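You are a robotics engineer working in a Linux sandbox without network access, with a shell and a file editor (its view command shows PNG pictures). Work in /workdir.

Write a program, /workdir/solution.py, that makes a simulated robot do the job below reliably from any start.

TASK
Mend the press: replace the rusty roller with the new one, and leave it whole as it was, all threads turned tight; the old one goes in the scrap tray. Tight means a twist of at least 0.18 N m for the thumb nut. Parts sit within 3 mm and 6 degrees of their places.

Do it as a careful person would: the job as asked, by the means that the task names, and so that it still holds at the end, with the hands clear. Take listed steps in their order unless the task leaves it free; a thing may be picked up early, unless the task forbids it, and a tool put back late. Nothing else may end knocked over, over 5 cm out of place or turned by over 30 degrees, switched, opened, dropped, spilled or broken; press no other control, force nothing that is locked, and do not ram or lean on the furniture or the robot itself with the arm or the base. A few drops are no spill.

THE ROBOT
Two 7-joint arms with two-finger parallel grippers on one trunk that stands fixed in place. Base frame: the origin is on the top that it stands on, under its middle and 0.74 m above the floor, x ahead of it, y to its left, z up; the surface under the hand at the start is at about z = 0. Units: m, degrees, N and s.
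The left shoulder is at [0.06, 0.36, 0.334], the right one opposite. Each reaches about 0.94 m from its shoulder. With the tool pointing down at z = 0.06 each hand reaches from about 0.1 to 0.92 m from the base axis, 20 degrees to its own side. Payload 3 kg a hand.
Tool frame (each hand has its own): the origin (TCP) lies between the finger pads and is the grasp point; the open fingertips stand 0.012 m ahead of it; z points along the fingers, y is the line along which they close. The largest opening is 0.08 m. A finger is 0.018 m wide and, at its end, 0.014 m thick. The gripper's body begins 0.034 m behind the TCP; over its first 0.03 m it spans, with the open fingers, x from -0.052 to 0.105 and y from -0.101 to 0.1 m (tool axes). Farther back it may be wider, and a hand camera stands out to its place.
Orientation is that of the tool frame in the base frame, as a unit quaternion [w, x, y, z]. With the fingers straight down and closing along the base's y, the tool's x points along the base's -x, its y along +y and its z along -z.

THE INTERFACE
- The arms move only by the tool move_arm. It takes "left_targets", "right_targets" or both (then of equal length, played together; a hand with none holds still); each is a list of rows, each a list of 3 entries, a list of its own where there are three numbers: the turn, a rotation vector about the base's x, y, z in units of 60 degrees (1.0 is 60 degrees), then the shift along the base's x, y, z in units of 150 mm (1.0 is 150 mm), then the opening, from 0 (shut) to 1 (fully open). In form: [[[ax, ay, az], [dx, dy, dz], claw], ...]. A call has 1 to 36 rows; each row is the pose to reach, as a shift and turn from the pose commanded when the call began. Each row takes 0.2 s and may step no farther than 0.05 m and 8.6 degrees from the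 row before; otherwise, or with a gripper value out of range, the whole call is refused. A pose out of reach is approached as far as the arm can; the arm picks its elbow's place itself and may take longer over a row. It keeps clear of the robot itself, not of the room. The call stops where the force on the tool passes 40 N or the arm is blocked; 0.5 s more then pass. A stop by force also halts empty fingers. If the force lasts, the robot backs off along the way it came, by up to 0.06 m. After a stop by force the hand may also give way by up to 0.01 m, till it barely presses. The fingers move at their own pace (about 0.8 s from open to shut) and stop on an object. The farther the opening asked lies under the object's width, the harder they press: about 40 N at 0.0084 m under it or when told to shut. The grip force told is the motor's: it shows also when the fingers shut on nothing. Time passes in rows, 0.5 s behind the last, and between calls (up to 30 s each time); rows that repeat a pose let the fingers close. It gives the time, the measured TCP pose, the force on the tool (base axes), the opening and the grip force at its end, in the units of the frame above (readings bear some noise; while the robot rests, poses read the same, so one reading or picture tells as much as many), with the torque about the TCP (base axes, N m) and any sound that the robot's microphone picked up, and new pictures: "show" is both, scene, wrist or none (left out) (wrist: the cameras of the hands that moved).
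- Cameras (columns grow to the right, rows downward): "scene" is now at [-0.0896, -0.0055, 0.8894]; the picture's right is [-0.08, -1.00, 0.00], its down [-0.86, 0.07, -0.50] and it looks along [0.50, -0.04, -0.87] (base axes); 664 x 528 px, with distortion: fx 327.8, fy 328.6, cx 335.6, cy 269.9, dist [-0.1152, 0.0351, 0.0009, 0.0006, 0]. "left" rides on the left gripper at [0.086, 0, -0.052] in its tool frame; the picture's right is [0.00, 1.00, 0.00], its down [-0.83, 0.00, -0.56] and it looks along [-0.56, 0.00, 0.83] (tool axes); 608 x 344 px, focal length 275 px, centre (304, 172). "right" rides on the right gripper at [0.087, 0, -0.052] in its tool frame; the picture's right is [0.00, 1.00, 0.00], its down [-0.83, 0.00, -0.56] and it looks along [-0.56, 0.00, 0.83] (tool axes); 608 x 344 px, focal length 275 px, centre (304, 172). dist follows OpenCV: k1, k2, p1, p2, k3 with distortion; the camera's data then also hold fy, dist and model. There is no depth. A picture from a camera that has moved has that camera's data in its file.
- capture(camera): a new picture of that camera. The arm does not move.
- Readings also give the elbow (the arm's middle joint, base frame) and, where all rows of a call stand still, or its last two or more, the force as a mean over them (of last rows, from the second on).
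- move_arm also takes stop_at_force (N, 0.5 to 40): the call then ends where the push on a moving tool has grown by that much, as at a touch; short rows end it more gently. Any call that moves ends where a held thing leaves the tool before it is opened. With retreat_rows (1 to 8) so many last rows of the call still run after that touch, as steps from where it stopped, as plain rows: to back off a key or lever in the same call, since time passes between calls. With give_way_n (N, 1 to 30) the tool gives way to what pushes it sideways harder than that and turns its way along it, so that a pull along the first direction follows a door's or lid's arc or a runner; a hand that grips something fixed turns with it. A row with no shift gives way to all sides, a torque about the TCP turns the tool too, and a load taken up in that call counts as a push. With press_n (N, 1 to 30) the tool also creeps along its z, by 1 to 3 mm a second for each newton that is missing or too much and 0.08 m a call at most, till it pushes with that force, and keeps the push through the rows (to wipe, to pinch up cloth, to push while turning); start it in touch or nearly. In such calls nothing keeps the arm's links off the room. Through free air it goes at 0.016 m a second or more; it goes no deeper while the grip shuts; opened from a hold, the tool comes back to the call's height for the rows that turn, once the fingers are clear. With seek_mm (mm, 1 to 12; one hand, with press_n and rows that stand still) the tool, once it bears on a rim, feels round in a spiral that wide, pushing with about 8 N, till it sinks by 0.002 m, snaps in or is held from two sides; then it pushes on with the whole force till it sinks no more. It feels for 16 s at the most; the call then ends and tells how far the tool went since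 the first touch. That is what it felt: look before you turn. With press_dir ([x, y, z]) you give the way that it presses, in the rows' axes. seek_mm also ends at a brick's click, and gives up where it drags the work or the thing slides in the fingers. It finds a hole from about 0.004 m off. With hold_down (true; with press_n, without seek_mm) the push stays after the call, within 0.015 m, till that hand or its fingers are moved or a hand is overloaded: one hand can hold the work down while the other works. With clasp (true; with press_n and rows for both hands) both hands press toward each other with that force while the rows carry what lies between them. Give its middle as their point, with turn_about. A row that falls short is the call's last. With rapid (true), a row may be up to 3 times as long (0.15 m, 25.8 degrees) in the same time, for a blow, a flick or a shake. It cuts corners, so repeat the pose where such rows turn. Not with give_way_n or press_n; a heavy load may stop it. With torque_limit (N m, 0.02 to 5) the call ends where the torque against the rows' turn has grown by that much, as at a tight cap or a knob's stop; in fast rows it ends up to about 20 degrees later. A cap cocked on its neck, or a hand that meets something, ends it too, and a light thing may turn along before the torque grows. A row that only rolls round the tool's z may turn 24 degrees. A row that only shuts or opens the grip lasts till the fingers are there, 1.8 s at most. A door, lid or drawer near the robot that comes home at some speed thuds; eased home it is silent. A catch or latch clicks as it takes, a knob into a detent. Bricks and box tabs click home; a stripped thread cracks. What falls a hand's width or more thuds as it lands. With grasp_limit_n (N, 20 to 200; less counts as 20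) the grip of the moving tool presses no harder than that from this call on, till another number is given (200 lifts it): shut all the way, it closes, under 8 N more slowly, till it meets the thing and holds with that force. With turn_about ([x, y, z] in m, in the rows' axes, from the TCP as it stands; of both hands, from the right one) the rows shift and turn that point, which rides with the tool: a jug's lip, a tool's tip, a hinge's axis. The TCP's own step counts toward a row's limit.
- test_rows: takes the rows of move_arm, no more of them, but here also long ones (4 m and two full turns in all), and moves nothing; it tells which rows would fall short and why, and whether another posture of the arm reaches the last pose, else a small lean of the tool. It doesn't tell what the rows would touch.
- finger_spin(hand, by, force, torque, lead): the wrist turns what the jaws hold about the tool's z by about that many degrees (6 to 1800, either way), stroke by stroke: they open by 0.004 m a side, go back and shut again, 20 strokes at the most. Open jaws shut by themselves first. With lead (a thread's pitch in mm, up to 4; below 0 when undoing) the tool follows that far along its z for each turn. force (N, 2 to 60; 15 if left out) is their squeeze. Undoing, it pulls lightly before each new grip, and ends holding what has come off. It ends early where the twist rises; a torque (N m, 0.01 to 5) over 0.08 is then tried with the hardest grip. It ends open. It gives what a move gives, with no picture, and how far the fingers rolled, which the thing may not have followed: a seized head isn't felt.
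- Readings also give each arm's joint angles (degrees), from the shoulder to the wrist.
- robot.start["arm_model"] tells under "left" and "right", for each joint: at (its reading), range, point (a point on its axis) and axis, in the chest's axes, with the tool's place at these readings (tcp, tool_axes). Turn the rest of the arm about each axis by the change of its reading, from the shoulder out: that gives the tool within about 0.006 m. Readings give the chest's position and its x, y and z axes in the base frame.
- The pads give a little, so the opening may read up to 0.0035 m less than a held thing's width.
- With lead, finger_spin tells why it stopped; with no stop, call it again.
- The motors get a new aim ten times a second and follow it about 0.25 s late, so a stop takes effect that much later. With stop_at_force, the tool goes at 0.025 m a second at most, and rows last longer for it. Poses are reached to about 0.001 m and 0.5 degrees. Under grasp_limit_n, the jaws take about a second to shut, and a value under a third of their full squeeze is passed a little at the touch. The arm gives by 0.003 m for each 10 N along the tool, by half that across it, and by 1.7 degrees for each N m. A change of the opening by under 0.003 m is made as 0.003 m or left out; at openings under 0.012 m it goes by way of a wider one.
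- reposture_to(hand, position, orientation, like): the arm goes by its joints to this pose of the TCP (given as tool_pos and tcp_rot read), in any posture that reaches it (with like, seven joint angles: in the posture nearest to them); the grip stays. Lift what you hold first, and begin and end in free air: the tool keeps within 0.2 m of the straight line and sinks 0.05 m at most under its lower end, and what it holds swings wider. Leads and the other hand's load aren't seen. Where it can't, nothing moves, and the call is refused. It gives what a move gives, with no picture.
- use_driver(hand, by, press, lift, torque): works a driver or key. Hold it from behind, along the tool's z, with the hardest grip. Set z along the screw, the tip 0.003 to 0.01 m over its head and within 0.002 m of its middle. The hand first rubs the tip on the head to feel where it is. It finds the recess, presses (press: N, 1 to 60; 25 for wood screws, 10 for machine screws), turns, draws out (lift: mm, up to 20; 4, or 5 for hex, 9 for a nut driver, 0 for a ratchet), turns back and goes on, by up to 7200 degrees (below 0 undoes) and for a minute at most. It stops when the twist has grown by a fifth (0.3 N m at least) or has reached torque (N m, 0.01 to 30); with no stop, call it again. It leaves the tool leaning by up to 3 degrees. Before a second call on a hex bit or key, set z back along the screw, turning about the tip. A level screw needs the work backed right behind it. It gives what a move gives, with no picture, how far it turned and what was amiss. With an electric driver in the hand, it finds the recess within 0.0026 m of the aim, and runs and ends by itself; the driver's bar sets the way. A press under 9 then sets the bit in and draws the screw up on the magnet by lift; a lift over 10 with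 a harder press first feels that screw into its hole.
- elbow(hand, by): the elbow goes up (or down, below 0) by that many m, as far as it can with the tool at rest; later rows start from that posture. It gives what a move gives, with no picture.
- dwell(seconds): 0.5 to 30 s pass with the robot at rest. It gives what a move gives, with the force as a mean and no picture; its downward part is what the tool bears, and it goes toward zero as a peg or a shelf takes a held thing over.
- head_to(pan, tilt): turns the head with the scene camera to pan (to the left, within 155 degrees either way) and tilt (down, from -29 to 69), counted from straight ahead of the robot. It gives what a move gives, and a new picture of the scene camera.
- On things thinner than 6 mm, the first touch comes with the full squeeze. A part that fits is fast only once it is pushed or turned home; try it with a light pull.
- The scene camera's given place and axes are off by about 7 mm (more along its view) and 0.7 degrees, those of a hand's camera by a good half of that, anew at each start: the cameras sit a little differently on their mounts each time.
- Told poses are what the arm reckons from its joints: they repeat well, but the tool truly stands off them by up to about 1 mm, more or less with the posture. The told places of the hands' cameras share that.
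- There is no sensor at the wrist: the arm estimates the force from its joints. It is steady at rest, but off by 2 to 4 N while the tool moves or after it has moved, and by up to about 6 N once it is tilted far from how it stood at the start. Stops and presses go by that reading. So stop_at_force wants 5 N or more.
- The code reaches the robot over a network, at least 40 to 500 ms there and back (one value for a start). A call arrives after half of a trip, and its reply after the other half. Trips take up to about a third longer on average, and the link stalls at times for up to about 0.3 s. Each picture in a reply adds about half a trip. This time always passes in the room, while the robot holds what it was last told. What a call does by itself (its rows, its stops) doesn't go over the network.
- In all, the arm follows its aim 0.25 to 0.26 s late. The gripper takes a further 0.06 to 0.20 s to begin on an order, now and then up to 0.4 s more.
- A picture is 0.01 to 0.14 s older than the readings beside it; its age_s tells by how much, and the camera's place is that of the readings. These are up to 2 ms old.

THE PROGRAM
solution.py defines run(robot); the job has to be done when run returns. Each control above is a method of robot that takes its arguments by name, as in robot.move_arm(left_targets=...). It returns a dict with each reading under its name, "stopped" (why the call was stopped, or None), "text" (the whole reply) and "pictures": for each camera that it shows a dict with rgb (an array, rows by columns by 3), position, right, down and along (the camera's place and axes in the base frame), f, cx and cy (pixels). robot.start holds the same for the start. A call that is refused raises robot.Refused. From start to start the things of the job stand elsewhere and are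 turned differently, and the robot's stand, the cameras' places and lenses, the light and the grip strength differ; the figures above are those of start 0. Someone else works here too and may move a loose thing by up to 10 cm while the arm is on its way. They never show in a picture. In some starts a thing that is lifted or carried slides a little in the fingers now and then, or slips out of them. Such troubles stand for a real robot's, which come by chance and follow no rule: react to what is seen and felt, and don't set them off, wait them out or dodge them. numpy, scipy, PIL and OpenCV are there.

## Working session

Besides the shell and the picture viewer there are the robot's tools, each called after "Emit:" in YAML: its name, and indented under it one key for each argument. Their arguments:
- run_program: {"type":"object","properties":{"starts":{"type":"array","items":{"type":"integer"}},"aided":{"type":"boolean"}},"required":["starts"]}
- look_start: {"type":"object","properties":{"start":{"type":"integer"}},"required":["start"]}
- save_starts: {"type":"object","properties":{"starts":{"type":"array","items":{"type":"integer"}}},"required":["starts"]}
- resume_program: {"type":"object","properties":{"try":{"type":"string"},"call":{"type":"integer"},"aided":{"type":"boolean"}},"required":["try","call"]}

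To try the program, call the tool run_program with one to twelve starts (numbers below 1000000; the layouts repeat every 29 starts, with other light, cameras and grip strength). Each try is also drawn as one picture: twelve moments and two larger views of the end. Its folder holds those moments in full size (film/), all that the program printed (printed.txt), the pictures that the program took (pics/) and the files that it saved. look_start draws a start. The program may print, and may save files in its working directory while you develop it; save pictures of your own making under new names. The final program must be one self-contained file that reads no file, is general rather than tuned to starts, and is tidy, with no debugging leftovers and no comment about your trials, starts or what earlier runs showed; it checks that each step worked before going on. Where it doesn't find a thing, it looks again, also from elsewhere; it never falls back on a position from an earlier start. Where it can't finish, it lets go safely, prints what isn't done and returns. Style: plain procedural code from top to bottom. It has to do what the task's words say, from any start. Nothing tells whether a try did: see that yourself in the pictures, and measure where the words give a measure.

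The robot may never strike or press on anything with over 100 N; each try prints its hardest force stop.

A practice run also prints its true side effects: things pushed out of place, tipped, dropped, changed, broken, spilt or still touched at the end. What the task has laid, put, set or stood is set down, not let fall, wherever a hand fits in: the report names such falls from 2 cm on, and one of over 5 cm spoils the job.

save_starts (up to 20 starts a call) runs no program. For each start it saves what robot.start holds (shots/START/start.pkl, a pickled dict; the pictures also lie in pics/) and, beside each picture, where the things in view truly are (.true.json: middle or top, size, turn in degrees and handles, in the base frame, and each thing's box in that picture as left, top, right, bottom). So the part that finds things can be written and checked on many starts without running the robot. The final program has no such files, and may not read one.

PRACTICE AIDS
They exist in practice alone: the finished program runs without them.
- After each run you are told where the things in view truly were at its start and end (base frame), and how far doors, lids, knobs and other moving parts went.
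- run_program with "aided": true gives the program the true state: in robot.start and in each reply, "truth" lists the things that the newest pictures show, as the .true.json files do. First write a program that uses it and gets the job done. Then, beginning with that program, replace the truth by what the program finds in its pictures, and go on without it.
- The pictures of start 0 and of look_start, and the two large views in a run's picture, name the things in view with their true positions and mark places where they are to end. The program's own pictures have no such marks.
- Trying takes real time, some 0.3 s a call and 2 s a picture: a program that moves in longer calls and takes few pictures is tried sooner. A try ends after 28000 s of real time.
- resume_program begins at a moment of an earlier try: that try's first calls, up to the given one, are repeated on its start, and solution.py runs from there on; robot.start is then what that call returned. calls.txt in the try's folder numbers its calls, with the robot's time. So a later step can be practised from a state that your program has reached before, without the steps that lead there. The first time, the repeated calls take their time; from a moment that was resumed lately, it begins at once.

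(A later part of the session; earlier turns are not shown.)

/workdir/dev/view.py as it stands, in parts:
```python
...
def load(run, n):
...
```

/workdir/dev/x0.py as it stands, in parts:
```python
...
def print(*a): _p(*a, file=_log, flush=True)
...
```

```bash
cd /workdir && cat src/e_task.py dev/trace.py dev/build.py dev/view.py
```

```text
# ---------------------------------------------------------------- taking and putting

def best_hold(thing, place, destination):
    """The thing's pose in the tool frame for the grip that best suits its place and its destination."""
    turns = np.arange(0, 360, 15 if thing.round_about == 2 else 180) * DEG
    grips = np.array([aim(thing.grip * Z, thing.jaws + turn) for turn in turns])
    heights = skyline(thing)
    cost = (twist(place @ grips) / (130 * DEG)) ** 4
    for margin in () if thing.seated else (1, 3):
        grown = cv2.dilate(heights, np.ones((margin, margin)))
        cost += 10 / margin ** 2 * ramp(clash(place @ grips, thing.width + GAPE, grown), 0, 0.02) ** 0.5
    if destination is not None and thing.round_about != 2:
        cost += (twist(destination @ grips) / (150 * DEG)) ** 4
    for grip in grips[np.argsort(cost)]:
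        if reachable(place @ grip):
            return inv(grip)
    raise Setback(f'the hand cannot get at the {thing.name}')


def reach_for(thing, destination):
    """Hovers over a part till it is seen to lie still, and lowers the open fingers round it."""
    for _ in range(5):
        if thing.lost:
            find(thing)
        place = job.press.pose @ thing.seat if thing.seated else thing.pose
        use_hand_for(place, *([] if destination is None else [destination]))
        hold, job.opening = best_hold(thing, place, destination), thing.width + GAPE
        travel(nudged(place @ inv(hold), HOVER * Z))
        if still_there(job.press if thing.seated else thing, look()):
            break
    else:
        raise Setback(f'the {thing.name} does not lie still')
    if thing.seated:
        set_seated(thing, False)
    tool = thing.pose @ inv(hold)
    line(nudged(tool, 0.035 * Z))
    for _ in range(2):
        touch(tool[:3, 3] - job.tool[:3, 3], 8, 4.5 * MM)
        if job.tool[2, 3] < tool[2, 3] + 3 * MM:
            return hold
    thing.lost = True
    raise Setback(f'the fingers met something on their way to the {thing.name}')


def on_stud(thing):
    """Whether the thing is a thumb nut that sits on its stud."""
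    x, y, z = thing.pose[:3, 3] - (job.press.pose @ thing.seat)[:3, 3]
    return thing.entry > 0 and np.hypot(x, y) < 4 * MM and z < thing.rim - 2 * MM


def unscrew(nut):
    for _ in range(6):
        if 'come off' in spin(-720, -1.0, force=30, torque=0.6):
            return
    nut.lost = True
    raise Setback(f'the {nut.name} does not come off')


def lift(height):
    """Raises the hand straight up, giving way where the held thing binds."""
    level = job.tool[2, 3] + height
    for _ in range(4):
        aside = (measured()[:3, 3] - job.tool[:3, 3]) * (1, 1, 0)
        if not touch(aside + (level - job.tool[2, 3]) * Z, 14, 4.5 * MM):
            return
    raise Setback('the hand is caught')


def take(thing, destination=None):
    """Grips a part, unscrews it if need be, and lifts it clear."""
    hold = reach_for(thing, destination)
    if on_stud(thing):
        unscrew(thing)
    set_jaws(0)
    if abs(reading('finger_gap') - thing.width) > 4 * MM:
        thing.lost = True
        set_jaws(thing.width + GAPE)
        raise Setback(f'the fingers did not get the {thing.name}')
    job.held, job.hold, job.span = thing, hold, reading('finger_gap')
    lift(thing.rim + 5 * MM)
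    check_hold(look())


def release():
    """Lets go, and backs off far enough to see the thing."""
    thing, job.held = job.held, None
    set_jaws(job.span + 9 * MM)
    lift(0.03)
    line(nudged(job.tool, (HOVER - 0.03) * Z))


def set_down(place):
    """Lowers the held thing to a place till it bears, and lets go."""
    thing = job.held
    travel(nudged(place @ inv(job.hold), 0.03 * Z))
    check_hold(look())
    line(nudged(place @ inv(job.hold), 0.025 * Z))
    for _ in range(2):
        touch((place[2, 3] - thing.pose[2, 3] - 8 * MM) * Z)
        if thing.pose[2, 3] > place[2, 3] + 3 * MM:
            check_hold(look())
        if thing.pose[2, 3] < place[2, 3] + 4 * MM:
            thing.pose = nudged(place, (thing.pose[:3, 3] - place[:3, 3]) * (1, 1, 0))
            release()
            return
    job.bare &= norm(job.cells[..., :2] - place[:2, 3], axis=2) > 0.03
    lift(0.02)
    raise Setback(f'something lies under the {thing.name}')


def parking(thing):
    """A free place on the mat for the held thing, near the press and with room for the hand."""
    room = depth_in(job.bare & (tops(thing) == -np.inf))
    heights = cv2.dilate(skyline(thing), np.ones((7, 7)))
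    spots = job.cells[::2, ::2][(room[::2, ::2] > thing.half[0]) & in_range(job.cells[::2, ::2], job.hand)]
    spots = spots + (job.press.pose[2, 3] + thing.half[2] - thing.middle[2]) * Z
    turned = job.press.pose @ pose(turn=np.arange(4)[:, None] * 90 * DEG * Z)
    places = np.vstack([nudged(np.tile(each, (len(spots), 1, 1)), spots - each[:3, 3]) for each in turned])
    tools = places @ inv(job.hold)
    footprint = np.mgrid[-1:1:5j, -1:1:9j, 0:1].reshape(3, -1).T * thing.half
    clearance = on_map(room, apply(places, footprint)).min(1)
    merit = np.minimum(clearance, 0.028) - 0.04 * norm(places[:, :2, 3] - job.press.pose[:2, 3], axis=1)
    merit -= 0.01 * (twist(tools) / (130 * DEG)) ** 4
    free = np.flatnonzero((clearance > CELL) & (abs(twist(tools)) < 140 * DEG))
    free = free[clash(tools[free], thing.width + GAPE, heights) < 2 * MM]
    for k in free[np.argsort(-merit[free])][:400:20]:
        if reachable(tools[k]):
            return places[k]
    raise GiveUp(f'there is no free place for the {thing.name}')


def park():
    thing = job.held
    set_down(parking(thing))
    still_there(thing, look())


def sink(thing, level):
    """Lowers the held part till it bears, going along with what guides it. Gives its height over the level."""
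    aside, height = 0 * Z, thing.pose[2, 3] - level
    for _ in range(5):
        touch(aside - (height + 6 * MM) * Z)
        before, height = height, thing.pose[2, 3] - level
        if height > 2.5 * MM:
            check_hold(look(), ignore=2 * MM)
            height = thing.pose[2, 3] - level
        if height < 2.5 * MM or height > before - MM or thing.rim - 6 * MM < height + thing.entry < thing.rim + 2 * MM:
            break
        aside = 1.5 * (measured()[:3, 3] - job.tool[:3, 3]) * (1, 1, 0)
    return height


def line_up(thing):
    """Brings the held part over its seat, measures both again where they can be seen, and gives the seat."""
    for _ in range(4):
        seat = job.press.pose @ thing.seat
        if thing.round_about == 2 or abs(twist(seat @ inv(job.hold))) > 150 * DEG:
            seat = nearest(thing, seat, aim(seat[:3, 3], easy_yaw(seat[:3, 3])) @ job.hold)
        clear = centre(job.press)[2] + job.press.half[2] + thing.half[2] - thing.middle[2] + 0.012
        travel(nudged(seat @ inv(job.hold), (clear - seat[2, 3]) * Z))
        view, before = look(), job.press.pose
        check_hold(view)
        x, _, z = job.hold[:3, 3]
        if abs(x) > 4 * MM or abs(z - thing.grip - 2 * MM) > 5 * MM or abs(job.hold[0, 2]) > 8 * DEG:
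            raise Setback(f'the {thing.name} sits badly in the fingers')
        hides_press = thing.half[0] > 0.02
        if hides_press or still_there(job.press, view):
            return job.press.pose @ inv(before) @ seat
    raise Setback('the press does not stand still')


def insert(thing):
    """Feels the held part into its seat. Each miss makes the offsets near it less likely."""
    lever = thing.half[1]
    for _ in range(2):
        seat = line_up(thing)
        scale = job.random.choice([1, 1, 2], (600, 1))
        offsets = job.random.normal(size=(600, 3)) * scale * (MM, MM, 0.4 * DEG * lever)
        offsets[0], belief = 0, np.ones(600)
        catches = np.exp(-(norm(offsets[:, None] - offsets, axis=2) / MM) ** 2)
        for attempt in range(14):
            x, y, turn = offsets[(catches @ belief).argmax() if attempt else 0]
            over = nudged(seat, (x, y, thing.rim + 3 * MM), turn / lever * Z) @ inv(job.hold)
            line(nudged(over, max(0, job.tool[2, 3] - over[2, 3]) * Z))
            height = sink(thing, seat[2, 3] + thing.entry)
            if height < 2.5 * MM:
                return
            shift, turn = between(seat, thing.pose)
            belief *= 1 - 0.85 * np.exp(-(norm(offsets - (*shift[:2], turn[2] * lever), axis=1) / MM) ** 2)
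            lift(max(2 * MM, thing.rim + 3 * MM - thing.entry - height))
    raise Setback(f'the {thing.name} does not go in')


def tighten(nut):
    """Screws the held nut down till the twist rises, and checks that it has come down on the plate."""
    job.held = None
    seat, height = job.press.pose @ nut.seat, nut.entry
    for _ in range(6):
        stopped = spin(720, 1.0, torque=TIGHT)
        place = job.tool[:3, 3] * (1, 1, 0) + (seat[2, 3] + nut.grip) * Z
        line(aim(place + max(0, height - 2 * MM) * Z, easy_yaw(place)))
        nut.pose = nudged(seat, max(0, height - 2 * MM) * Z)
        view = look()
        settle([view], nut, np.array([0.7 * MM, 0.7 * MM, 2 * MM, 0, 0, 0]))
        height = nut.pose[2, 3] - seat[2, 3]
        if 'torque asked' in stopped:
            break
    lift(0.03)
    line(nudged(job.tool, (HOVER - 0.03) * Z))
    if 'torque asked' not in stopped or height > 2 * MM:
        raise Setback(f'the {nut.name} did not screw down')


# ---------------------------------------------------------------- the steps of the job

def take_off(thing):
    take(thing)
    park()


def in_tray(thing):
    return (abs(apply(inv(job.tray.pose), centre(thing)) - job.tray.middle) < (0.03, 0.04, 0.015)).all()


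def scrap(thing):
    if thing.lost:
        find(thing)
    if thing.seated or not in_tray(thing):
        take(thing, nearest(job.tray, job.tray.pose, job.press.pose))
        for _ in range(4):
            bed = nearest(thing, job.tray.pose @ pose(0.02 * Z), aim(0 * Z, easy_yaw(centre(job.tray))) @ job.hold)
            travel(nudged(bed @ inv(job.hold), (HOVER + 0.02) * Z))
            if still_there(job.tray, look()):
                break
        else:
            raise Setback('the scrap tray does not stand still')
        set_down(nearest(thing, job.tray.pose @ pose(0.02 * Z), bed))
        still_there(thing, look())
    if not in_tray(thing):
        raise Setback(f'the {thing.name} is not in the scrap tray')


def put_on(thing):
    take(thing, job.press.pose @ thing.seat)
    insert(thing)
    if thing.entry:
        tighten(thing)
    else:
        release()
    view, thing.pose = look(), job.press.pose @ thing.seat
    quality = settle([view], thing, FREE / 3)
    if quality < 0.3 or apart(thing, job.press.pose @ thing.seat, thing.pose) > 5 * MM:
        thing.lost = True
        raise Setback(f'the {thing.name} is not seen in its seat')
    set_seated(thing, True)
    still_there(job.press, view)


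def insist(step, thing):
    """Does a step. After a setback, it puts down what it holds, looks at the press again and begins anew."""
    for attempt in range(6):
        try:
            if attempt:
                if job.cramped:
                    unwind()
                if job.held:
                    park()
                if thing.lost:
                    find(thing)
                still_there(job.press, look_at(centre(job.press), [(0, 0, 0.25)])[0])
            return step(thing)
        except Setback as setback:
            print(f'Trying again: {setback}.')
    raise GiveUp(f'the {thing.name} cannot be dealt with')


def let_go():
    """Sets down what the hand holds, in a free place if there is one, and takes the hand away."""
    try:
        if job.held:
            park()
    except (Setback, GiveUp):
        if job.held and touch(-job.tool[2, 3] * Z):
            release()
    rest()


def set_up(robot):
    job.robot, job.reply, job.held, job.random = robot, robot.start, None, np.random.default_rng(0)
    job.mounts = {hand: np.eye(4) for hand in SIDES}
    job.arms, job.cramped = robot.start['arm_model'], False
    make_things()
    blank_map()


def steps():
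    out = [(take_off, thing, f'take off the {thing.name}') for thing in [job.cover, *job.nuts, job.plate, *job.blocks]]
    out.append((scrap, job.old, 'put the rusty roller in the scrap tray'))
    return out + [(put_on, thing, f'put on the {thing.name}')
                  for thing in [job.new, *job.blocks[::-1], job.plate, *job.nuts[::-1], job.cover]]


def run(robot):
    set_up(robot)
    left = steps()
    try:
        for hand in ('left', 'right'):
            take_hand(hand)
            rest()
        survey()
        while left:
            insist(*left[0][:2])
            left.pop(0)
        print('The press is mended.')
    except (Setback, GiveUp) as reason:
        print(f'Stopping: {reason}. Not done: {"; ".join(words for _, _, words in left)}.')
    try:
        let_go()
    except Setback as reason:
        print(f'The hand could not be taken clear: {reason}.')


# ================================================================ DEV ONLY
import pickle as _pickle, time as _time, traceback as _tb, os as _os
_log = open('log.txt', 'w'); _states = open('states.pkl', 'wb'); _D = SimpleNamespace(depth=0, n=0, truth=None, looks=0, t0=_time.time(), step=-1)
def L(*a): print(f"{job.reply['time']:7.1f} #{_D.n:<4d}" + '  ' * _D.depth, *a, file=_log, flush=True)
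def fmt(T):
    if T is None: return 'None'
    return '[%.1f %.1f %.1f|' % tuple(T[:3, 3] * 1000) + '%.1f %.1f %.1f]' % tuple(Rotation.from_matrix(T[:3, :3]).as_euler('ZYX', degrees=True))
def fhold(): return fmt(job.hold @ pose(turn=Z * job.held.jaws) @ pose(turn=np.pi * Y))
_N = {'cover': 'top cover', 'plate': 'top plate', 'nut': 'thumb nut', 'block': 'bearing block', 'tray': 'scrap tray', 'press': 'die press frame'}
def err(t):
    if not _D.truth or t.pose is None: return ''
    name = _N.get(t.name.split()[-1], t.name); mine = apply(t.pose, Z * .072) if t is job.press else centre(t)
    c = [x for x in _D.truth if x['name'] == name and 'centre' in x]
    if not c: return 'T?'
    x = min(c, key=lambda x: norm(x['centre'] - mine))
    return 'err(%.1f %.1f %.1f) yaw%.0f tilt%.0f' % (*((mine - x['centre']) * 1000), x['yaw'], x.get('tilt', 0))
class _Robot:
    def __init__(s, r): s.r, s.Refused, s.start = r, r.Refused, r.start
    def __getattr__(s, name):
        def f(**kw):
            _D.n += 1
            if name == 'move_arm' and _FAULT and job.held and _FAULT(kw): L('*** injected')
            out = getattr(s.r, name)(**kw)
            if name == 'capture':
                _D.truth = out.get('truth'); _D.looks += 1
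                _pickle.dump(dict(n=_D.n, hand=job.hand, tool=measured(), gap=reading('finger_gap'), mounts=dict(job.mounts), truth=_D.truth, held=job.held and job.held.name,
                                  hold=getattr(job, 'hold', None), things={t.name: (t.pose, t.seated) for t in [job.press, job.tray, *job.parts]}), _states); _states.flush()
            elif name == 'test_rows':
                if 'short' in out['text']: L('test:', out['text'][:200])
            elif name == 'finger_spin': L('spin', kw['by'], out['stopped'], out[job.hand + '_tool_pos'], out[job.hand + '_joint angles'], [l for l in out['text'].split('\n') if 'rolled' in l])
            elif 'short' in out['text'] or (out['stopped'] and 'as much as' not in out['stopped']):
                L('!!', name, out['stopped'], [l[:200] for l in out['text'].split('\n') if 'short' in l], out[job.hand + '_joint angles'])
            if 'heard' in out.get('text', '') or 'sound' in out.get('text', ''): L('SOUND', [l for l in out['text'].split('\n') if 'heard' in l or 'sound' in l])
            return out
        return f
def _wrap(name, after=None, head=False):
    f = globals()[name]
    def g(*a, **k):
        if head: L(name, *[x.name if hasattr(x, 'solids') else getattr(x, '__name__', '') for x in a])
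        _D.depth += head
        try: r = f(*a, **k)
        except (Setback, GiveUp) as e:
            if not hasattr(e, 'told'): L('XX', type(e).__name__, e); e.told = 1
            raise
        finally: _D.depth -= head
        if after: after(r, *a, **k)
        return r
    globals()[name] = g
_q = []
_wrap('settle', lambda r, *a: _q.append(r))
def _qs(n=4):
    s = ' '.join('%.2f' % x for x in _q[:n]); _q.clear(); return s
_wrap('look', lambda r: _q.clear())
_wrap('calibrate', lambda r, p: L('->', bool(r), job.hand, fmt(job.press.pose), err(job.press), 'mount', fmt(job.mounts[job.hand]), r and ['%.2f' % agreement([v], job.press) for v in r]), True)
_wrap('still_there', lambda r, t, v: L('there', t.name, r, fmt(t.pose), err(t), _qs()))
_wrap('check_hold', lambda r, v, **k: L('hold', fmt(job.hold), err(job.held), _qs()))
_wrap('find', lambda r, t: L('->', fmt(t.pose), err(t)), True)
_wrap('sink', lambda r, t, l: L('sink %.1f' % (r * 1000), fmt(t.pose), reading('wrist_force')))
_wrap('parking', lambda r, t: L('parking', fmt(r)))
_wrap('set_jaws', lambda r, o: L('jaws', reading('finger_gap'), fmt(measured()), reading('wrist_force'), reading('joint angles')))
_wrap('survey', lambda r: L('tray', fmt(job.tray.pose), err(job.tray), 'new', fmt(job.new.pose), err(job.new)), True)
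_search = search
def search(views, thing, guesses, slack, tries=5):
    r = _search(views, thing, guesses, slack, tries)
    if tries > 5: L('search', thing.name, len(views), '%.2f' % r, fmt(thing.pose), err(thing))
    return r
_set_seated = set_seated
def set_seated(t, s):
    if s: L('seated', t.name, fmt(inv(job.press.pose @ t.seat) @ t.pose), err(t), _qs())
    _set_seated(t, s)
_insist = insist
def insist(step, thing):
    _D.step += 1
    _pickle.dump((_D.n, _D.step, {k: v for k, v in vars(job).items() if k not in ('robot', 'reply')}), open('ck%02d.pkl' % _D.step, 'wb'))
    L('=====', _D.step, step.__name__, thing.name, 'real %.0f' % (_time.time() - _D.t0))
    if _D.step >= _STOP: raise GiveUp('dev stop')
    _insist(step, thing)
_run = run
def run(robot):
    global set_up, survey, steps, rest
    robot = _Robot(robot)
    if _RESUME:
        _D.n, k, state = _pickle.load(open(_RESUME, 'rb')); _D.step = k - 1
        def set_up(robot): vars(job).update(state); job.robot, job.reply = robot, robot.start
        _steps, _rest, _take = steps, rest, take_hand
        def steps(): return _steps()[k:]
        def rest(): pass
        def survey():
            globals()['rest'] = _rest; vars(job).update(state)
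    try: _run(robot)
    except Exception: print(_tb.format_exc())
    L('END real %.0f looks %d' % (_time.time() - _D.t0, _D.looks))
"""build.py [final] [stop=N] [resume=runs/x/ckNN.pkl] [fault=file]"""
import sys, glob, pickle
o = dict(a.split('=') if '=' in a else (a, 1) for a in sys.argv[1:])
s = ''.join(open(f).read() for f in sorted(glob.glob('/workdir/src/*.py')))
if 'final' not in o:
    s += open('/workdir/dev/trace.py').read()
    r = o.get('resume') and '/workdir/' + o['resume']
    s += '_STOP = %s; _RESUME = %r; _FAULT = None\n' % (o.get('stop', 99), r)
    if r: print('resume at call', pickle.load(open(r, 'rb'))[0])
    if 'fault' in o: s += open('/workdir/dev/' + o['fault']).read()
open('/workdir/solution.py', 'w').write(s); compile(s, 'solution.py', 'exec'); print(len(s.split('\n')), 'lines')
"""offline: load(run, call) gives the view and restores the state at that picture"""
import pickle, glob, json, sys
for f in sorted(glob.glob('/workdir/src/*.py')): exec(open(f).read())
from PIL import Image
job.random = np.random.default_rng(0); make_things(); blank_map()
def states(run):
    f = open('/workdir/runs/%s/states.pkl' % run, 'rb'); out = {}
    while True:
        try: s = pickle.load(f)
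        except EOFError: return out
        out[s['n']] = s
def by(name): return [t for t in [job.press, job.tray, *job.parts] if name in t.name][0]
def load(run, n):
    S = states(run); s = S[n]
    files = sorted((f[:-4] for f in glob.glob('/workdir/runs/%s/pics/*.png' % run) if 'scene' not in f), key=lambda f: int(f.split('/')[-1].split('_')[0]))
    eye = apply(s['tool'], np.array([.0865, 0, -.052])); k = list(S).index(n); files = [f for f in files if not f.split('/')[-1].startswith('000')]
    f = min((f for f in files[max(0, k - 1):k + 4]), key=lambda f: norm(json.load(open(f + '.json'))['position'] - eye) + 1e-3 * abs(files.index(f) - k))
    p = json.load(open(f + '.json')); p['rgb'] = np.array(Image.open(f + '.png').convert('RGB'))
    job.mounts, job.hand, job.hold = s['mounts'], s['hand'], s['hold']; job.held = s['held'] and by(s['held'])
    for t in [job.press, job.tray, *job.parts]: t.pose, t.seated = s['things'][t.name]
    vars(job.press).update(vars(press_model()), pose=job.press.pose)
    v = make_view(p, s['hand'], s['tool'], s['gap']); v.rgb, v.truth, v.tool, v.n = p['rgb'], s['truth'], s['tool'], n
    return v
def checkpoint(run, k):
    vars(job).update(pickle.load(open('/workdir/runs/%s/ck%02d.pkl' % (run, k), 'rb'))[2])
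def fmt(T): return '[%.1f %.1f %.1f|' % tuple(T[:3, 3] * 1000) + '%.1f %.1f %.1f]' % tuple(Rotation.from_matrix(T[:3, :3]).as_euler('ZYX', degrees=True))
def draw(v, things=None, sc=1, crop=False):
    im = cv2.resize(v.rgb, None, fx=sc, fy=sc, interpolation=cv2.INTER_CUBIC); P = []
    for t in known() if things is None else things:
        e = find_edges(v, t, 3)
        if e is None: continue
        P.append(e.pixels)
        for u, w, o in zip(e.pixels, e.weight, e.offset):
            c = tuple(((u + .5) * sc - .5).round().astype(int)); cv2.circle(im, c, int(sc > 1), (0, 255, 0) if w > .3 and abs(o) < 1 else (255, 0, 255), -1)
    if crop and P:
        uv = np.vstack(P); a = np.maximum(uv.min(0) - 15, 0).astype(int); b = (uv.max(0) + 15).astype(int)
        im = np.ascontiguousarray(im[a[1] * sc:b[1] * sc, a[0] * sc:b[0] * sc])
    cv2.putText(im, str(v.n), (3, 14), 0, .5, (255, 255, 0)); return im
def sheet(ims, out='/workdir/v/m.png', width=1850):
    rows = []; cur = []; x = 0
    for a in ims:
        if x + a.shape[1] > width and cur: rows.append(cur); cur = []; x = 0
        cur.append(a); x += a.shape[1] + 4
    rows.append(cur)
    W = np.zeros((sum(max(a.shape[0] for a in r) + 4 for r in rows), max(sum(a.shape[1] + 4 for a in r) for r in rows), 3), np.uint8); y = 0
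    for r in rows:
        x = 0
        for a in r: W[y:y + a.shape[0], x:x + a.shape[1]] = a; x += a.shape[1] + 4
        y += max(a.shape[0] for a in r) + 4
    Image.fromarray(W).save(out)
def mapimg():
    h = np.clip(skyline() / 0.27 * 255, 0, 255).astype(np.uint8); im = np.dstack([h, h, h]); im[job.bare] = (0, 0, 120); im[job.open & ~job.bare, 1] += 60
    return np.ascontiguousarray(im[::-1, ::-1])
if __name__ == '__main__':
    run = sys.argv[1]; ns = [int(a) for a in sys.argv[2:]] or list(states(run))
    sheet([draw(load(run, n)) for n in ns])
```

```bash
cd /workdir && grep -v "test:" runs/017_start1/log.txt | cut -c1-210 | sed -n '/===== 6/,$p'; grep -c test: runs/017_start1/log.txt; ls runs/017_start1; head -20 runs/017_start1/calls.txt
```

```text
  633.2 #179  ===== 6 scrap rusty roller real 944
  639.8 #184  there press True [304.8 -50.7 9.9|-0.4 0.0 0.0] err(-0.2 -0.7 0.9) yaw-90 tilt0 0.71 0.70 0.04 0.09
  645.9 #187  jaws 0.031 [304.8 -50.3 106.4|-90.5 0.2 180.0] [1.2, -0.7, 2.1] [31.0, 2.9, 20.0, 157.3, -2.7, 19.9, -35.9]
  648.8 #189  hold [0.2 -0.1 3.6|-89.8 -0.1 179.5] err(0.0 -0.4 0.6) yaw-90 tilt11 0.83
  655.0 #193  there scrap tray True [389.9 180.0 9.9|-0.2 0.0 0.0] err(-0.1 -0.0 0.9) yaw-90 tilt0 0.82 0.82 0.75 0.17
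  657.2 #195  hold [0.4 0.0 3.3|-89.8 -0.1 179.3] err(0.7 -0.2 1.1) yaw-90 tilt12 0.73
  662.7 #198  jaws 0.04 [390.0 180.8 33.4|-90.0 0.8 -179.7] [0.8, -0.1, -0.3] [42.6, 42.2, 16.1, 106.6, -19.6, 33.0, -18.9]
  665.8 #201  there rusty roller True [390.3 179.7 29.9|-0.2 0.0 0.0] err(0.3 -1.3 0.9) yaw-90 tilt11 0.70 0.78 0.35 0.52
  665.8 #201  ===== 7 put_on new roller real 981
  675.0 #203  calibrate 
  700.0 #219  -> True left [304.8 -50.9 8.0|-0.3 0.0 0.0] err(-0.2 -0.9 -1.0) yaw-90 tilt0 mount [-2.3 -1.0 5.9|-0.1 0.1 -0.1] ['0.84', '0.77', '0.73', '0.77']
  709.5 #242  there press True [304.8 -50.9 8.0|-0.3 0.0 0.0] err(-0.2 -0.9 -1.0) yaw-90 tilt0 0.78 0.78 0.19 0.18
  715.4 #252  there press True [304.6 -50.7 8.0|-0.2 0.0 0.0] err(-0.4 -0.7 -1.0) yaw-90 tilt0 0.74 0.75 0.08 0.02
  719.2 #257  there press True [304.6 -50.7 8.0|-0.1 0.0 0.0] err(-0.4 -0.7 -1.0) yaw-90 tilt0 0.79 0.78 0.15 0.79
  724.4 #260  !! move_arm None ['left hand out of reach, approached as far as the arm can: row 1 (row 1: the arm would meet the other arm; short by 0.011 m and 0.0 degrees)'] [-70.6, -37.2, 134.5, 91.9, 28.7, 6
  736.8 #266  there press True [304.9 -50.8 8.0|-0.2 0.0 0.0] err(-0.1 -0.8 -1.0) yaw-90 tilt0 0.78 0.78 0.78 0.08
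  744.0 #270  there new roller True [256.1 -290.7 25.8|0.1 0.0 0.0] err(1.1 -0.7 0.8) yaw-90 tilt11 0.60 0.61 0.10 0.61
  749.6 #273  jaws 0.031 [255.1 -291.3 28.2|90.2 -0.2 180.0] [-3.3, 0.5, 0.0] [49.3, 52.6, 27.6, 92.4, -32.5, 43.3, 2.0]
  752.5 #275  hold [-0.4 0.3 2.9|90.4 -0.0 179.7] err(-0.2 -1.9 0.8) yaw-90 tilt12 0.76
  758.7 #279  hold [0.1 0.2 3.0|90.4 -0.1 179.9] err(0.3 -1.4 0.6) yaw-90 tilt12 0.54
  758.7 #279  there press True [304.6 -50.9 8.0|-0.3 0.0 0.0] err(-0.4 -0.9 -1.0) yaw-90 tilt0 0.73 0.43 0.02 0.73
  767.0 #281  sink 1.0 [304.7 -50.4 102.0|-0.3 0.1 -0.2] [-0.2, 0.3, -2.5]
  768.7 #282  jaws 0.04 [304.5 -50.4 105.1|90.2 0.2 -180.0] [0.1, 0.0, 0.1] [23.1, 15.7, 33.5, 141.3, -19.3, 26.7, -16.8]
  771.8 #285  seated new roller [0.3 0.7 1.1|0.3 0.3 0.8] err(-0.1 -1.2 0.0) yaw-90 tilt11 0.75
  771.8 #285  there press True [304.8 -51.0 8.0|-0.3 0.0 0.0] err(-0.2 -1.0 -1.0) yaw-90 tilt0 0.77 0.06 0.06 0.10
  771.8 #285  ===== 8 put_on left bearing block real 1123
  780.2 #287  calibrate 
  804.2 #303  -> True right [305.7 -50.6 9.3|-0.2 0.0 0.0] err(0.7 -0.6 0.3) yaw-90 tilt0 mount [3.2 2.6 2.4|0.2 -0.2 0.4] ['0.78', '0.72', '0.69', '0.79']
  814.2 #307  there left bearing block True [200.8 196.2 9.9|-90.0 0.0 0.0] err(0.8 -0.8 0.9) yaw-180 tilt0 0.85 0.84 0.70 0.20
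  819.8 #310  jaws 0.02 [200.6 196.6 33.4|-89.9 -0.2 179.9] [-0.3, 1.8, 0.6] [58.1, 35.5, 16.3, 119.5, -20.3, 27.8, -0.3]
  821.9 #312  hold [-0.3 -0.3 23.0|0.2 -1.8 179.2] err(1.0 -0.5 1.7) yaw179 tilt0 0.75
  829.5 #316  hold [0.4 0.7 23.2|0.3 -0.8 179.4] err(1.2 -1.0 1.0) yaw-90 tilt2 0.75
  829.5 #316  there press True [305.5 -50.5 9.3|-0.2 0.0 0.0] err(0.5 -0.5 0.3) yaw-90 tilt0 0.80 0.80 0.39 0.10
  836.5 #318  sink 1.1 [306.4 9.3 110.4|0.0 0.0 -0.0] [-0.9, -0.5, 1.2]
  838.2 #319  jaws 0.029 [305.7 9.8 133.6|0.3 -0.8 -179.4] [-0.6, -0.5, 0.4] [33.4, 4.4, 22.4, 148.9, -4.4, 26.2, -120.6]
  841.3 #322  seated left bearing block [-0.1 -0.3 -0.0|0.9 -0.0 -1.1] err(0.6 -0.6 0.3) yaw-90 tilt0 0.76
  841.3 #322  there press True [305.4 -50.6 9.3|-0.2 0.0 0.0] err(0.4 -0.6 0.3) yaw-90 tilt0 0.81 0.81 0.09 0.05
  841.3 #322  ===== 9 put_on right bearing block real 1197
  850.0 #327  there right bearing block True [385.4 -284.5 9.9|-90.3 0.0 0.0] err(1.4 -0.5 0.9) yaw-180 tilt0 0.87 0.29 0.87 0.87
  855.5 #330  jaws 0.02 [385.4 -284.7 32.9|-90.3 0.2 180.0] [-0.3, -0.7, 1.5] [7.3, 13.7, 2.1, 164.8, -13.4, 1.6, -67.0]
  857.6 #332  hold [-0.7 -0.6 23.6|0.0 -1.1 179.7] err(1.1 -0.3 -0.0) yaw180 tilt0 0.80
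  865.2 #336  hold [-0.5 0.5 23.6|0.4 -0.7 179.9] err(1.0 -0.8 0.7) yaw-90 tilt1 0.77
  865.2 #336  there press True [305.9 -50.6 9.3|0.0 0.0 0.0] err(0.9 -0.6 0.3) yaw-90 tilt0 0.76 0.77 0.07 0.27
  871.0 #339  hold [-0.5 0.5 23.6|0.4 -0.7 179.9] err(0.4 -0.6 0.7) yaw-90 tilt1 0.53
  871.0 #339  sink 21.4 [305.4 -110.6 130.7|-0.0 -0.1 -0.2] [-0.9, 0.2, -1.2]
  874.8 #343  hold [-0.5 0.5 23.6|0.4 -0.7 179.9] err(0.3 -0.8 -0.0) yaw-90 tilt1 0.55
  874.8 #343  sink 21.7 [306.3 -110.8 131.0|0.1 0.0 -0.2] [-2.1, -0.6, 0.2]
  878.3 #347  hold [-0.5 0.5 23.6|0.4 -0.7 179.9] err(0.7 -1.0 0.6) yaw-90 tilt1 0.60
  878.3 #347  sink 22.3 [306.7 -110.0 131.6|0.1 -0.1 -0.2] [0.6, 0.2, -0.8]
  881.9 #351  hold [-0.5 0.5 23.6|0.4 -0.7 179.9] err(0.5 -0.6 0.6) yaw-90 tilt1 0.51
  881.9 #351  sink 21.3 [305.5 -111.5 130.6|-0.0 0.2 0.2] [-0.1, 0.5, -1.5]
  885.9 #355  hold [-0.5 0.5 23.6|0.4 -0.7 179.9] err(0.6 -0.3 0.4) yaw-90 tilt1 0.55
  885.9 #355  sink 18.1 [305.6 -109.2 127.4|-0.0 0.2 0.2] [-0.8, -1.4, 0.7]
  889.6 #359  hold [-0.5 0.5 23.6|0.4 -0.7 179.9] err(0.8 -0.9 0.7) yaw-90 tilt1 0.58
  889.6 #359  sink 22.4 [306.8 -110.8 131.7|-0.0 0.2 0.2] [-0.2, -1.1, 0.1]
  894.7 #362  sink -0.3 [305.4 -110.3 109.0|0.4 -0.2 0.2] [-0.7, 0.9, 0.3]
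  896.1 #363  jaws 0.029 [304.5 -109.9 133.0|0.8 -0.9 -179.8] [-0.5, 2.0, 0.0] [33.3, -9.3, 13.8, 165.8, 4.5, 22.5, -138.0]
  899.2 #366  seated right bearing block [-0.2 -0.5 1.1|1.5 0.5 -2.1] err(0.8 -0.7 1.4) yaw-89 tilt0 0.76
  899.2 #366  there press True [305.5 -50.6 9.3|-0.0 0.0 0.0] err(0.5 -0.6 0.3) yaw-90 tilt0 0.76 0.77 0.10 0.26
  899.2 #366  ===== 10 put_on top plate real 1275
  907.8 #371  there top plate True [200.8 84.4 9.9|0.0 0.0 0.0] err(0.8 -0.6 0.9) yaw-90 tilt0 0.95 0.95 0.48 0.17
  913.2 #374  jaws 0.0138 [200.8 84.1 31.5|-90.0 0.3 180.0] [0.4, -0.6, 0.6] [40.5, 27.4, 25.6, 139.8, -38.0, 18.6, 10.0]
  915.2 #376  hold [0.4 -0.8 21.3|-89.9 0.1 179.6] err(0.6 -0.9 1.0) yaw-90 tilt0 0.86
  921.1 #380  hold [0.3 -0.6 21.6|-90.0 0.1 179.6] err(1.1 -0.3 1.2) yaw-90 tilt0 0.90
  925.9 #382  sink 0.8 [306.1 -50.1 132.5|-0.0 0.1 -0.0] [-0.4, 1.1, -0.1]
  927.3 #383  jaws 0.0227 [305.6 -49.9 154.0|-90.0 0.3 179.8] [-0.2, 1.5, 1.5] [17.6, -7.3, 35.6, 157.0, 9.3, 29.0, -45.2]
  930.4 #386  seated top plate [0.5 0.4 0.5|-0.0 -0.0 0.5] err(1.0 -1.2 0.3) yaw-90 tilt0 0.86
  930.4 #386  there press True [305.9 -50.2 9.3|0.0 0.0 0.0] err(0.9 -0.2 0.3) yaw-90 tilt0 0.77 0.77 0.76 0.17
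  930.4 #386  ===== 11 put_on left thumb nut real 1311
  936.3 #391  there left thumb nut True [344.8 -196.8 9.9|-3.0 0.0 0.0] err(0.8 -0.8 0.9) yaw-97 tilt0 0.96 0.95 0.96 0.97
  941.8 #394  jaws 0.026 [345.0 -196.6 26.2|-92.9 -0.1 -179.9] [-0.7, -0.8, 2.5] [23.5, 15.2, 0.1, 164.6, -24.1, 0.3, -39.4]
  943.5 #396  hold [-0.8 -0.9 16.8|-89.6 -0.2 179.1] err(0.8 -0.1 0.4) yaw-98 tilt0 0.94
  949.7 #400  hold [-1.3 -0.7 17.2|-89.7 -0.1 178.6] err(0.9 0.5 -0.1) yaw-86 tilt1 0.85
  949.7 #400  there press True [305.8 -49.8 9.3|-0.6 0.0 0.0] err(0.8 0.2 0.3) yaw-90 tilt0 0.73 0.73 0.73 0.03
  954.1 #403  hold [-1.3 -0.7 17.2|-89.7 -0.1 178.6] err(1.2 -0.2 -0.6) yaw-86 tilt1 0.80
  954.1 #403  sink 6.1 [326.2 9.7 151.4|8.7 0.2 -0.4] [-0.9, -1.1, -1.5]
  958.3 #406  sink 0.1 [326.0 10.7 145.4|8.2 0.1 0.2] [0.4, 0.4, 1.6]
  959.8 #408  spin 720 None [0.3255, 0.0097, 0.1602] [22.5, 1.3, 31.5, 147.3, -0.2, 29.5, -29.4] ['fingers rolled: 720.0']
 1014.8 #412  spin 720 None [0.3258, 0.0098, 0.156] [24.5, 2.9, 29.5, 145.6, -2.4, 32.5, -30.1] ['fingers rolled: 720.0']
 1069.7 #416  spin 720 None [0.3255, 0.0097, 0.1548] [24.8, 2.8, 29.2, 146.0, -3.0, 31.5, -29.4] ['fingers rolled: 720.0']
 1125.1 #420  spin 720 the twist at the wrist rose to the torque asked for [0.3256, 0.0098, 0.1556] [26.4, 2.7, 27.7, 145.9, -2.4, 31.7, 11.5] ['fingers rolled: 37.0']
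 1147.1 #425  seated left thumb nut [0.5 -0.9 0.6|0.1 0.1 0.9] err(1.9 -1.1 0.9) yaw-117 tilt0 0.77
 1147.1 #425  there press True [306.5 -50.8 9.3|-0.4 0.0 0.0] err(1.5 -0.8 0.3) yaw-90 tilt0 0.81 0.05 0.81 0.13
 1147.1 #425  ===== 12 put_on right thumb nut real 1653
 1153.9 #430  there right thumb nut True [417.2 -236.6 9.9|87.9 0.0 0.0] err(1.2 -0.6 0.9) yaw-30 tilt0 0.95 0.93 0.94 0.93
 1159.4 #433  jaws 0.026 [417.4 -236.7 25.8|-121.8 0.1 -179.9] [0.9, 0.3, 1.0] [12.4, 18.2, 3.5, 157.0, -13.5, 4.7, -29.0]
 1161.1 #435  hold [-1.6 -1.0 17.1|149.9 1.3 179.4] err(1.9 -0.3 -0.8) yaw-30 tilt0 0.82
 1167.1 #439  hold [-1.3 -0.9 17.4|149.8 -0.9 -179.1] err(1.3 0.3 -0.3) yaw4 tilt2 0.81
 1167.1 #439  there press True [306.4 -50.2 9.3|-0.3 0.0 0.0] err(1.4 -0.2 0.3) yaw-90 tilt0 0.59 0.59 0.09 0.08
 1171.8 #442  hold [-1.3 -0.9 17.4|149.8 -0.9 -179.1] err(1.4 0.8 -0.6) yaw5 tilt1 0.84
 1171.8 #442  sink 6.1 [286.5 -110.2 151.4|122.9 0.2 -0.3] [-0.5, -0.1, 1.1]
 1176.0 #445  sink -0.4 [285.9 -109.2 144.9|122.9 0.2 -0.2] [0.5, 1.5, 0.4]
 1177.9 #447  spin 720 None [0.285, -0.1107, 0.1597] [32.6, -18.0, 18.3, 168.0, 12.1, 28.6, -26.0] ['fingers rolled: 720.0']
 1233.2 #451  spin 720 None [0.2851, -0.1107, 0.1569] [29.0, -17.2, 22.2, 166.9, 12.0, 30.1, -32.0] ['fingers rolled: 720.0']
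 1289.4 #455  spin 720 None [0.2852, -0.1102, 0.1562] [34.1, -16.4, 16.2, 167.0, 9.0, 29.5, -29.0] ['fingers rolled: 720.0']
 1345.7 #459  spin 720 the twist at the wrist rose to the torque asked for [0.2855, -0.11, 0.1556] [31.2, -16.6, 19.6, 167.0, 11.2, 29.4, -10.9] ['fingers rolled: 11.0']
 1365.0 #464  seated right thumb nut [-0.4 -0.2 -0.1|-0.3 -0.1 1.0] err(0.8 -0.5 0.2) yaw-22 tilt0 0.93
 1365.0 #464  there press True [306.1 -50.3 9.3|-0.3 0.0 0.0] err(1.1 -0.3 0.3) yaw-90 tilt0 0.68 0.68 0.68 0.04
 1365.0 #464  ===== 13 put_on cover real 1950
 1371.8 #469  there cover True [288.6 149.7 9.9|-0.0 0.0 0.0] err(0.6 -0.3 0.9) yaw-90 tilt0 0.77 0.78 0.63 0.71
 1377.4 #472  jaws 0.0135 [288.9 149.7 55.6|-90.2 -0.2 179.9] [-0.1, -2.4, 1.7] [47.7, 30.6, 16.8, 123.8, -18.3, 28.1, -11.4]
 1379.5 #474  hold [0.7 -0.8 44.3|-90.0 -0.1 -179.8] err(0.8 -0.4 1.9) yaw-90 tilt0 0.75
 1385.6 #478  hold [1.0 -0.6 45.3|-89.9 -0.1 -179.7] err(0.9 -0.8 0.8) yaw-90 tilt0 0.81
 1390.5 #480  sink 1.2 [306.1 -50.3 132.5|-0.2 0.1 0.1] [0.2, -0.7, 1.4]
 1392.2 #481  jaws 0.0225 [305.5 -49.2 177.7|-90.1 -0.2 -180.0] [0.0, -0.7, 0.9] [34.4, -10.3, 18.3, 156.3, 5.7, 33.7, -42.3]
 1395.3 #484  seated cover [0.0 0.7 0.9|0.3 -0.1 -0.2] err(1.0 -0.5 1.2) yaw-90 tilt0 0.88
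 1395.3 #484  there press True [306.0 -49.4 9.3|-0.0 0.0 0.0] err(1.0 0.6 0.3) yaw-90 tilt0 0.87 0.26 0.12 0.07
 1402.8 #486  END real 1989 looks 91
38
calls.txt
ck00.pkl
ck01.pkl
ck02.pkl
ck03.pkl
ck04.pkl
ck05.pkl
ck06.pkl
ck07.pkl
ck08.pkl
ck09.pkl
ck10.pkl
ck11.pkl
ck12.pkl
ck13.pkl
film
film.png
log.txt
pics
printed.txt
solution.py
states.pkl
1 1.0 s move_arm
2 5.1 s move_arm
3 6.3 s move_arm
4 9.1 s move_arm
5 10.4 s head_to
6 10.7 s test_rows
7 14.7 s move_arm
8 16.6 s move_arm
9 16.7 s capture
10 17.0 s test_rows
11 22.0 s move_arm
12 23.1 s move_arm
13 23.3 s capture
14 23.6 s test_rows
15 24.8 s move_arm
16 27.6 s move_arm
17 27.8 s capture
18 28.1 s test_rows
19 33.3 s move_arm
20 34.5 s move_arm
```

View /workdir/start0/pics/000_scene.png

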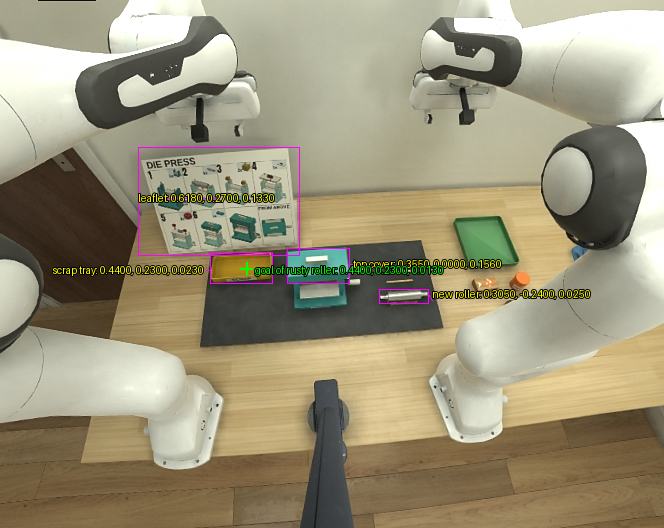

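```bash
cd /workdir && python3 -c "
import pickle
s=pickle.load(open('shots/0/start.pkl','rb'))
import pprint
pprint.pprint(s['arm_model'],width=200,compact=True)
print(s.keys())
"; ls; ls dev
```

```text
{'left': {'at': [12.52, -11.86, 6.44, 116.0, 1.38, 75.81, 18.54],
          'axis': [[0.0, 0.0, -1.0], [0.2168, 0.9762, 0.0], [0.2006, -0.0446, -0.9787], [0.3227, 0.9462, 0.0231], [-0.9193, 0.3075, 0.2455], [0.3172, 0.9484, -0.0003], [0.0005, 0.0002, 1.0]],
          'point': [[0.06, 0.36, 0.0], [0.06, 0.36, 0.0], [-0.0034, 0.3741, 0.3093], [0.0729, 0.3476, 0.3261], [0.4445, 0.2213, 0.3118], [0.4445, 0.2213, 0.3118], [0.5279, 0.1933, 0.2048]],
          'range': [[-164.0, 164.0], [-99.0, 99.0], [-164.0, 164.0], [6.0, 174.0], [-164.0, 164.0], [-33.0, 179.0], [-209.0, 119.0]],
          'slides': [False, False, False, False, False, False, False],
          'tcp': [0.5279, 0.1933, 0.1048],
          'tool_axes': [[-1.0, -0.0008, 0.0005], [-0.0008, 1.0, -0.0002], [-0.0005, -0.0002, -1.0]]},
 'right': {'at': [1.78, -1.72, -0.13, 112.45, -0.1, 69.25, 1.67],
           'axis': [[0.0, 0.0, 1.0], [-0.0311, 0.9995, 0.0], [-0.0299, -0.0009, 0.9996], [-0.0289, 0.9996, 0.0001], [0.9349, 0.0271, -0.354], [-0.0295, 0.9996, -0.0015], [0.0004, -0.0015, -1.0]],
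           'point': [[0.06, -0.36, 0.0], [0.06, -0.36, 0.0], [0.0505, -0.3603, 0.3159], [0.133, -0.3579, 0.3184], [0.5211, -0.3467, 0.2596], [0.5211, -0.3467, 0.2596], [0.6092, -0.3442, 0.1526]],
           'range': [[-164.0, 164.0], [-99.0, 99.0], [-164.0, 164.0], [6.0, 174.0], [-164.0, 164.0], [-33.0, 179.0], [-209.0, 119.0]],
           'slides': [False, False, False, False, False, False, False],
           'tcp': [0.6092, -0.3444, 0.0526],
           'tool_axes': [[-1.0, -0.0004, -0.0004], [-0.0004, 1.0, -0.0015], [0.0004, -0.0015, -1.0]]}}
dict_keys(['stopped', 'text', 'time', 'left_tool_pos', 'left_tcp_rot', 'left_wrist_force', 'left_wrist_torque', 'left_finger_gap', 'left_finger_force', 'left_joint angles', 'left_elbow', 'right_tool_pos', 'right_tcp_rot', 'right_wrist_force', 'right_wrist_torque', 'right_finger_gap', 'right_finger_force', 'right_joint angles', 'right_elbow', 'chest position', 'chest axes', 'head pan, tilt', 'pictures', 'arm_model'])
dev
pics
runs
shots
solution.py
src
start0
v
build.py
e1.py
e10.py
e11.py
e2.py
e3.py
e4.py
e5.py
e6.py
e7.py
e8.py
e9.py
g1.py
g2.py
g3.py
geo.py
lib0.py
mont.py
mounts.pkl
off.py
p.pkl
p2.pkl
p3.pkl
src_old
t1.py
t2.py
t3.py
t4.py
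t5.py
t6.py
t7.py
trace.py
view.py
x0.py
```

```bash
cd /workdir && sed -n '/===== 7/,/===== 8/p' runs/017_start1/log.txt | cut -c1-330 | awk 'NR<8 || NR>22'; sed -n '200,275p' runs/017_start1/calls.txt | tr '\n' ';'
```

```text
  665.8 #201  ===== 7 put_on new roller real 981
  675.0 #203  calibrate 
  700.0 #219  -> True left [304.8 -50.9 8.0|-0.3 0.0 0.0] err(-0.2 -0.9 -1.0) yaw-90 tilt0 mount [-2.3 -1.0 5.9|-0.1 0.1 -0.1] ['0.84', '0.77', '0.73', '0.77']
  700.0 #220  test: left hand would fall short: row 1, 2, 3, 4 (row 1: the arm would meet the robot's body; short by 0.047 m and 29.0 degrees; another posture of the arm reaches the last pose)
  700.0 #221  test: left hand would fall short: row 3, 4 (row 3: the arm would meet the other arm; short by 0.065 m and 3.0 degrees; another posture of the arm reaches the last pose)
  700.0 #222  test: left hand would fall short: row 1, 2, 3 (row 1: the arm would meet the robot's body; short by 0.008 m and 45.0 degrees; another posture of the arm reaches the last pose)
  700.0 #223  test: left hand would fall short: row 1, 2, 3 (row 1: the arm would meet the robot's body; short by 0.008 m and 42.0 degrees; another posture of the arm reaches the last pose)
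  709.5 #242  there press True [304.8 -50.9 8.0|-0.3 0.0 0.0] err(-0.2 -0.9 -1.0) yaw-90 tilt0 0.78 0.78 0.19 0.18
  709.5 #243  test: left hand would fall short: row 1, 2, 3, 4 (row 1: the arm would meet the robot's body; short by 0.025 m and 19.0 degrees; another posture of the arm reaches the last pose)
  709.5 #244  test: left hand would fall short: row 2, 3, 4 (row 2: the arm would meet the other arm; short by 0.017 m and 2.0 degrees; another posture of the arm reaches the last pose)
  709.5 #245  test: left hand would fall short: row 1, 2, 3 (row 1: the arm would meet the robot's body; short by 0.011 m and 33.0 degrees; another posture of the arm reaches the last pose)
  709.5 #246  test: left hand would fall short: row 1, 2, 3 (row 1: the arm would meet the robot's body; short by 0.011 m and 29.0 degrees; another posture of the arm reaches the last pose)
  709.5 #247  test: left hand would fall short: row 1, 2, 3 (row 1: the arm would meet the robot's body; short by 0.011 m and 38.0 degrees; another posture of the arm reaches the last pose)
  709.5 #248  test: left hand would fall short: row 1, 2, 3 (row 1: the arm would meet the robot's body; short by 0.011 m and 25.0 degrees; another posture of the arm reaches the last pose)
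  715.4 #252  there press True [304.6 -50.7 8.0|-0.2 0.0 0.0] err(-0.4 -0.7 -1.0) yaw-90 tilt0 0.74 0.75 0.08 0.02
  715.4 #253  test: left hand would fall short: row 2, 3 (row 2: the arm would meet the robot's body; short by 0.064 m and 57.0 degrees; another posture of the arm reaches the last pose)
  715.4 #254  test: left hand would fall short: row 3, 4 (row 3: the arm would meet the other arm; short by 0.027 m and 7.0 degrees; another posture of the arm reaches the last pose)
  719.2 #257  there press True [304.6 -50.7 8.0|-0.1 0.0 0.0] err(-0.4 -0.7 -1.0) yaw-90 tilt0 0.79 0.78 0.15 0.79
  724.4 #260  !! move_arm None ['left hand out of reach, approached as far as the arm can: row 1 (row 1: the arm would meet the other arm; short by 0.011 m and 0.0 degrees)'] [-70.6, -37.2, 134.5, 91.9, 28.7, 63.4, -33.8]
  736.8 #266  there press True [304.9 -50.8 8.0|-0.2 0.0 0.0] err(-0.1 -0.8 -1.0) yaw-90 tilt0 0.78 0.78 0.78 0.08
  744.0 #270  there new roller True [256.1 -290.7 25.8|0.1 0.0 0.0] err(1.1 -0.7 0.8) yaw-90 tilt11 0.60 0.61 0.10 0.61
  749.6 #273  jaws 0.031 [255.1 -291.3 28.2|90.2 -0.2 180.0] [-3.3, 0.5, 0.0] [49.3, 52.6, 27.6, 92.4, -32.5, 43.3, 2.0]
  752.5 #275  hold [-0.4 0.3 2.9|90.4 -0.0 179.7] err(-0.2 -1.9 0.8) yaw-90 tilt12 0.76
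  758.7 #279  hold [0.1 0.2 3.0|90.4 -0.1 179.9] err(0.3 -1.4 0.6) yaw-90 tilt12 0.54
  758.7 #279  there press True [304.6 -50.9 8.0|-0.3 0.0 0.0] err(-0.4 -0.9 -1.0) yaw-90 tilt0 0.73 0.43 0.02 0.73
  767.0 #281  sink 1.0 [304.7 -50.4 102.0|-0.3 0.1 -0.2] [-0.2, 0.3, -2.5]
  768.7 #282  jaws 0.04 [304.5 -50.4 105.1|90.2 0.2 -180.0] [0.1, 0.0, 0.1] [23.1, 15.7, 33.5, 141.3, -19.3, 26.7, -16.8]
  771.8 #285  seated new roller [0.3 0.7 1.1|0.3 0.3 0.8] err(-0.1 -1.2 0.0) yaw-90 tilt11 0.75
  771.8 #285  there press True [304.8 -51.0 8.0|-0.3 0.0 0.0] err(-0.2 -1.0 -1.0) yaw-90 tilt0 0.77 0.06 0.06 0.10
  771.8 #285  ===== 8 put_on left bearing block real 1123
200 665.8 s move_arm;201 665.9 s capture;202 669.3 s move_arm;203 675.0 s move_arm;204 675.1 s test_rows;205 680.0 s move_arm;206 681.9 s move_arm;207 682.0 s capture;208 682.4 s test_rows;209 687.5 s move_arm;210 688.5 s move_arm;211 688.6 s capture;212 688.9 s test_rows;213 690.1 s move_arm;214 693.0 s move_arm;215 693.1 s capture;216 693.4 s test_rows;217 698.7 s move_arm;218 700.0 s move_arm;219 700.1 s capture;220 703.4 s test_rows;221 703.5 s test_rows;222 703.8 s test_rows;223 703.9 s test_rows;224 704.0 s test_rows;225 704.2 s test_rows;226 704.3 s test_rows;227 704.5 s test_rows;228 704.6 s test_rows;229 704.8 s test_rows;230 704.9 s test_rows;231 705.0 s test_rows;232 705.2 s test_rows;233 705.3 s test_rows;234 705.5 s test_rows;235 705.6 s test_rows;236 705.8 s test_rows;237 705.9 s test_rows;238 706.1 s test_rows;239 706.2 s test_rows;240 707.5 s move_arm;241 709.5 s move_arm;242 709.7 s capture;243 711.1 s test_rows;244 711.3 s test_rows;245 711.5 s test_rows;246 711.6 s test_rows;247 711.8 s test_rows;248 711.9 s test_rows;249 712.1 s test_rows;250 714.1 s move_arm;251 715.4 s move_arm;252 715.5 s capture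;253 716.9 s test_rows;254 717.0 s test_rows;255 717.2 s test_rows;256 719.2 s move_arm;257 719.4 s capture;258 720.7 s test_rows;259 724.4 s move_arm;260 725.3 s move_arm;261 726.7 s move_arm;262 731.3 s reposture_to;263 731.5 s test_rows;264 734.7 s move_arm;265 736.8 s move_arm;266 737.0 s capture;267 738.3 s test_rows;268 742.0 s move_arm;269 744.0 s move_arm;270 744.1 s capture;271 745.7 s move_arm;272 748.0 s move_arm;273 749.6 s move_arm;274 752.5 s move_arm;275 752.6 s capture;
```

```bash
cd /workdir && python3 -c "
from PIL import Image
import glob
W=Image.new('RGB',(5*398,4*317))
for k in range(20):
    f=glob.glob('shots/%d/pics/*scene.png'%k)[0]
    W.paste(Image.open(f).resize((398,317)),((k%5)*398,(k//5)*317))
W.save('v/m.png')"
```

```text
(no output)
```

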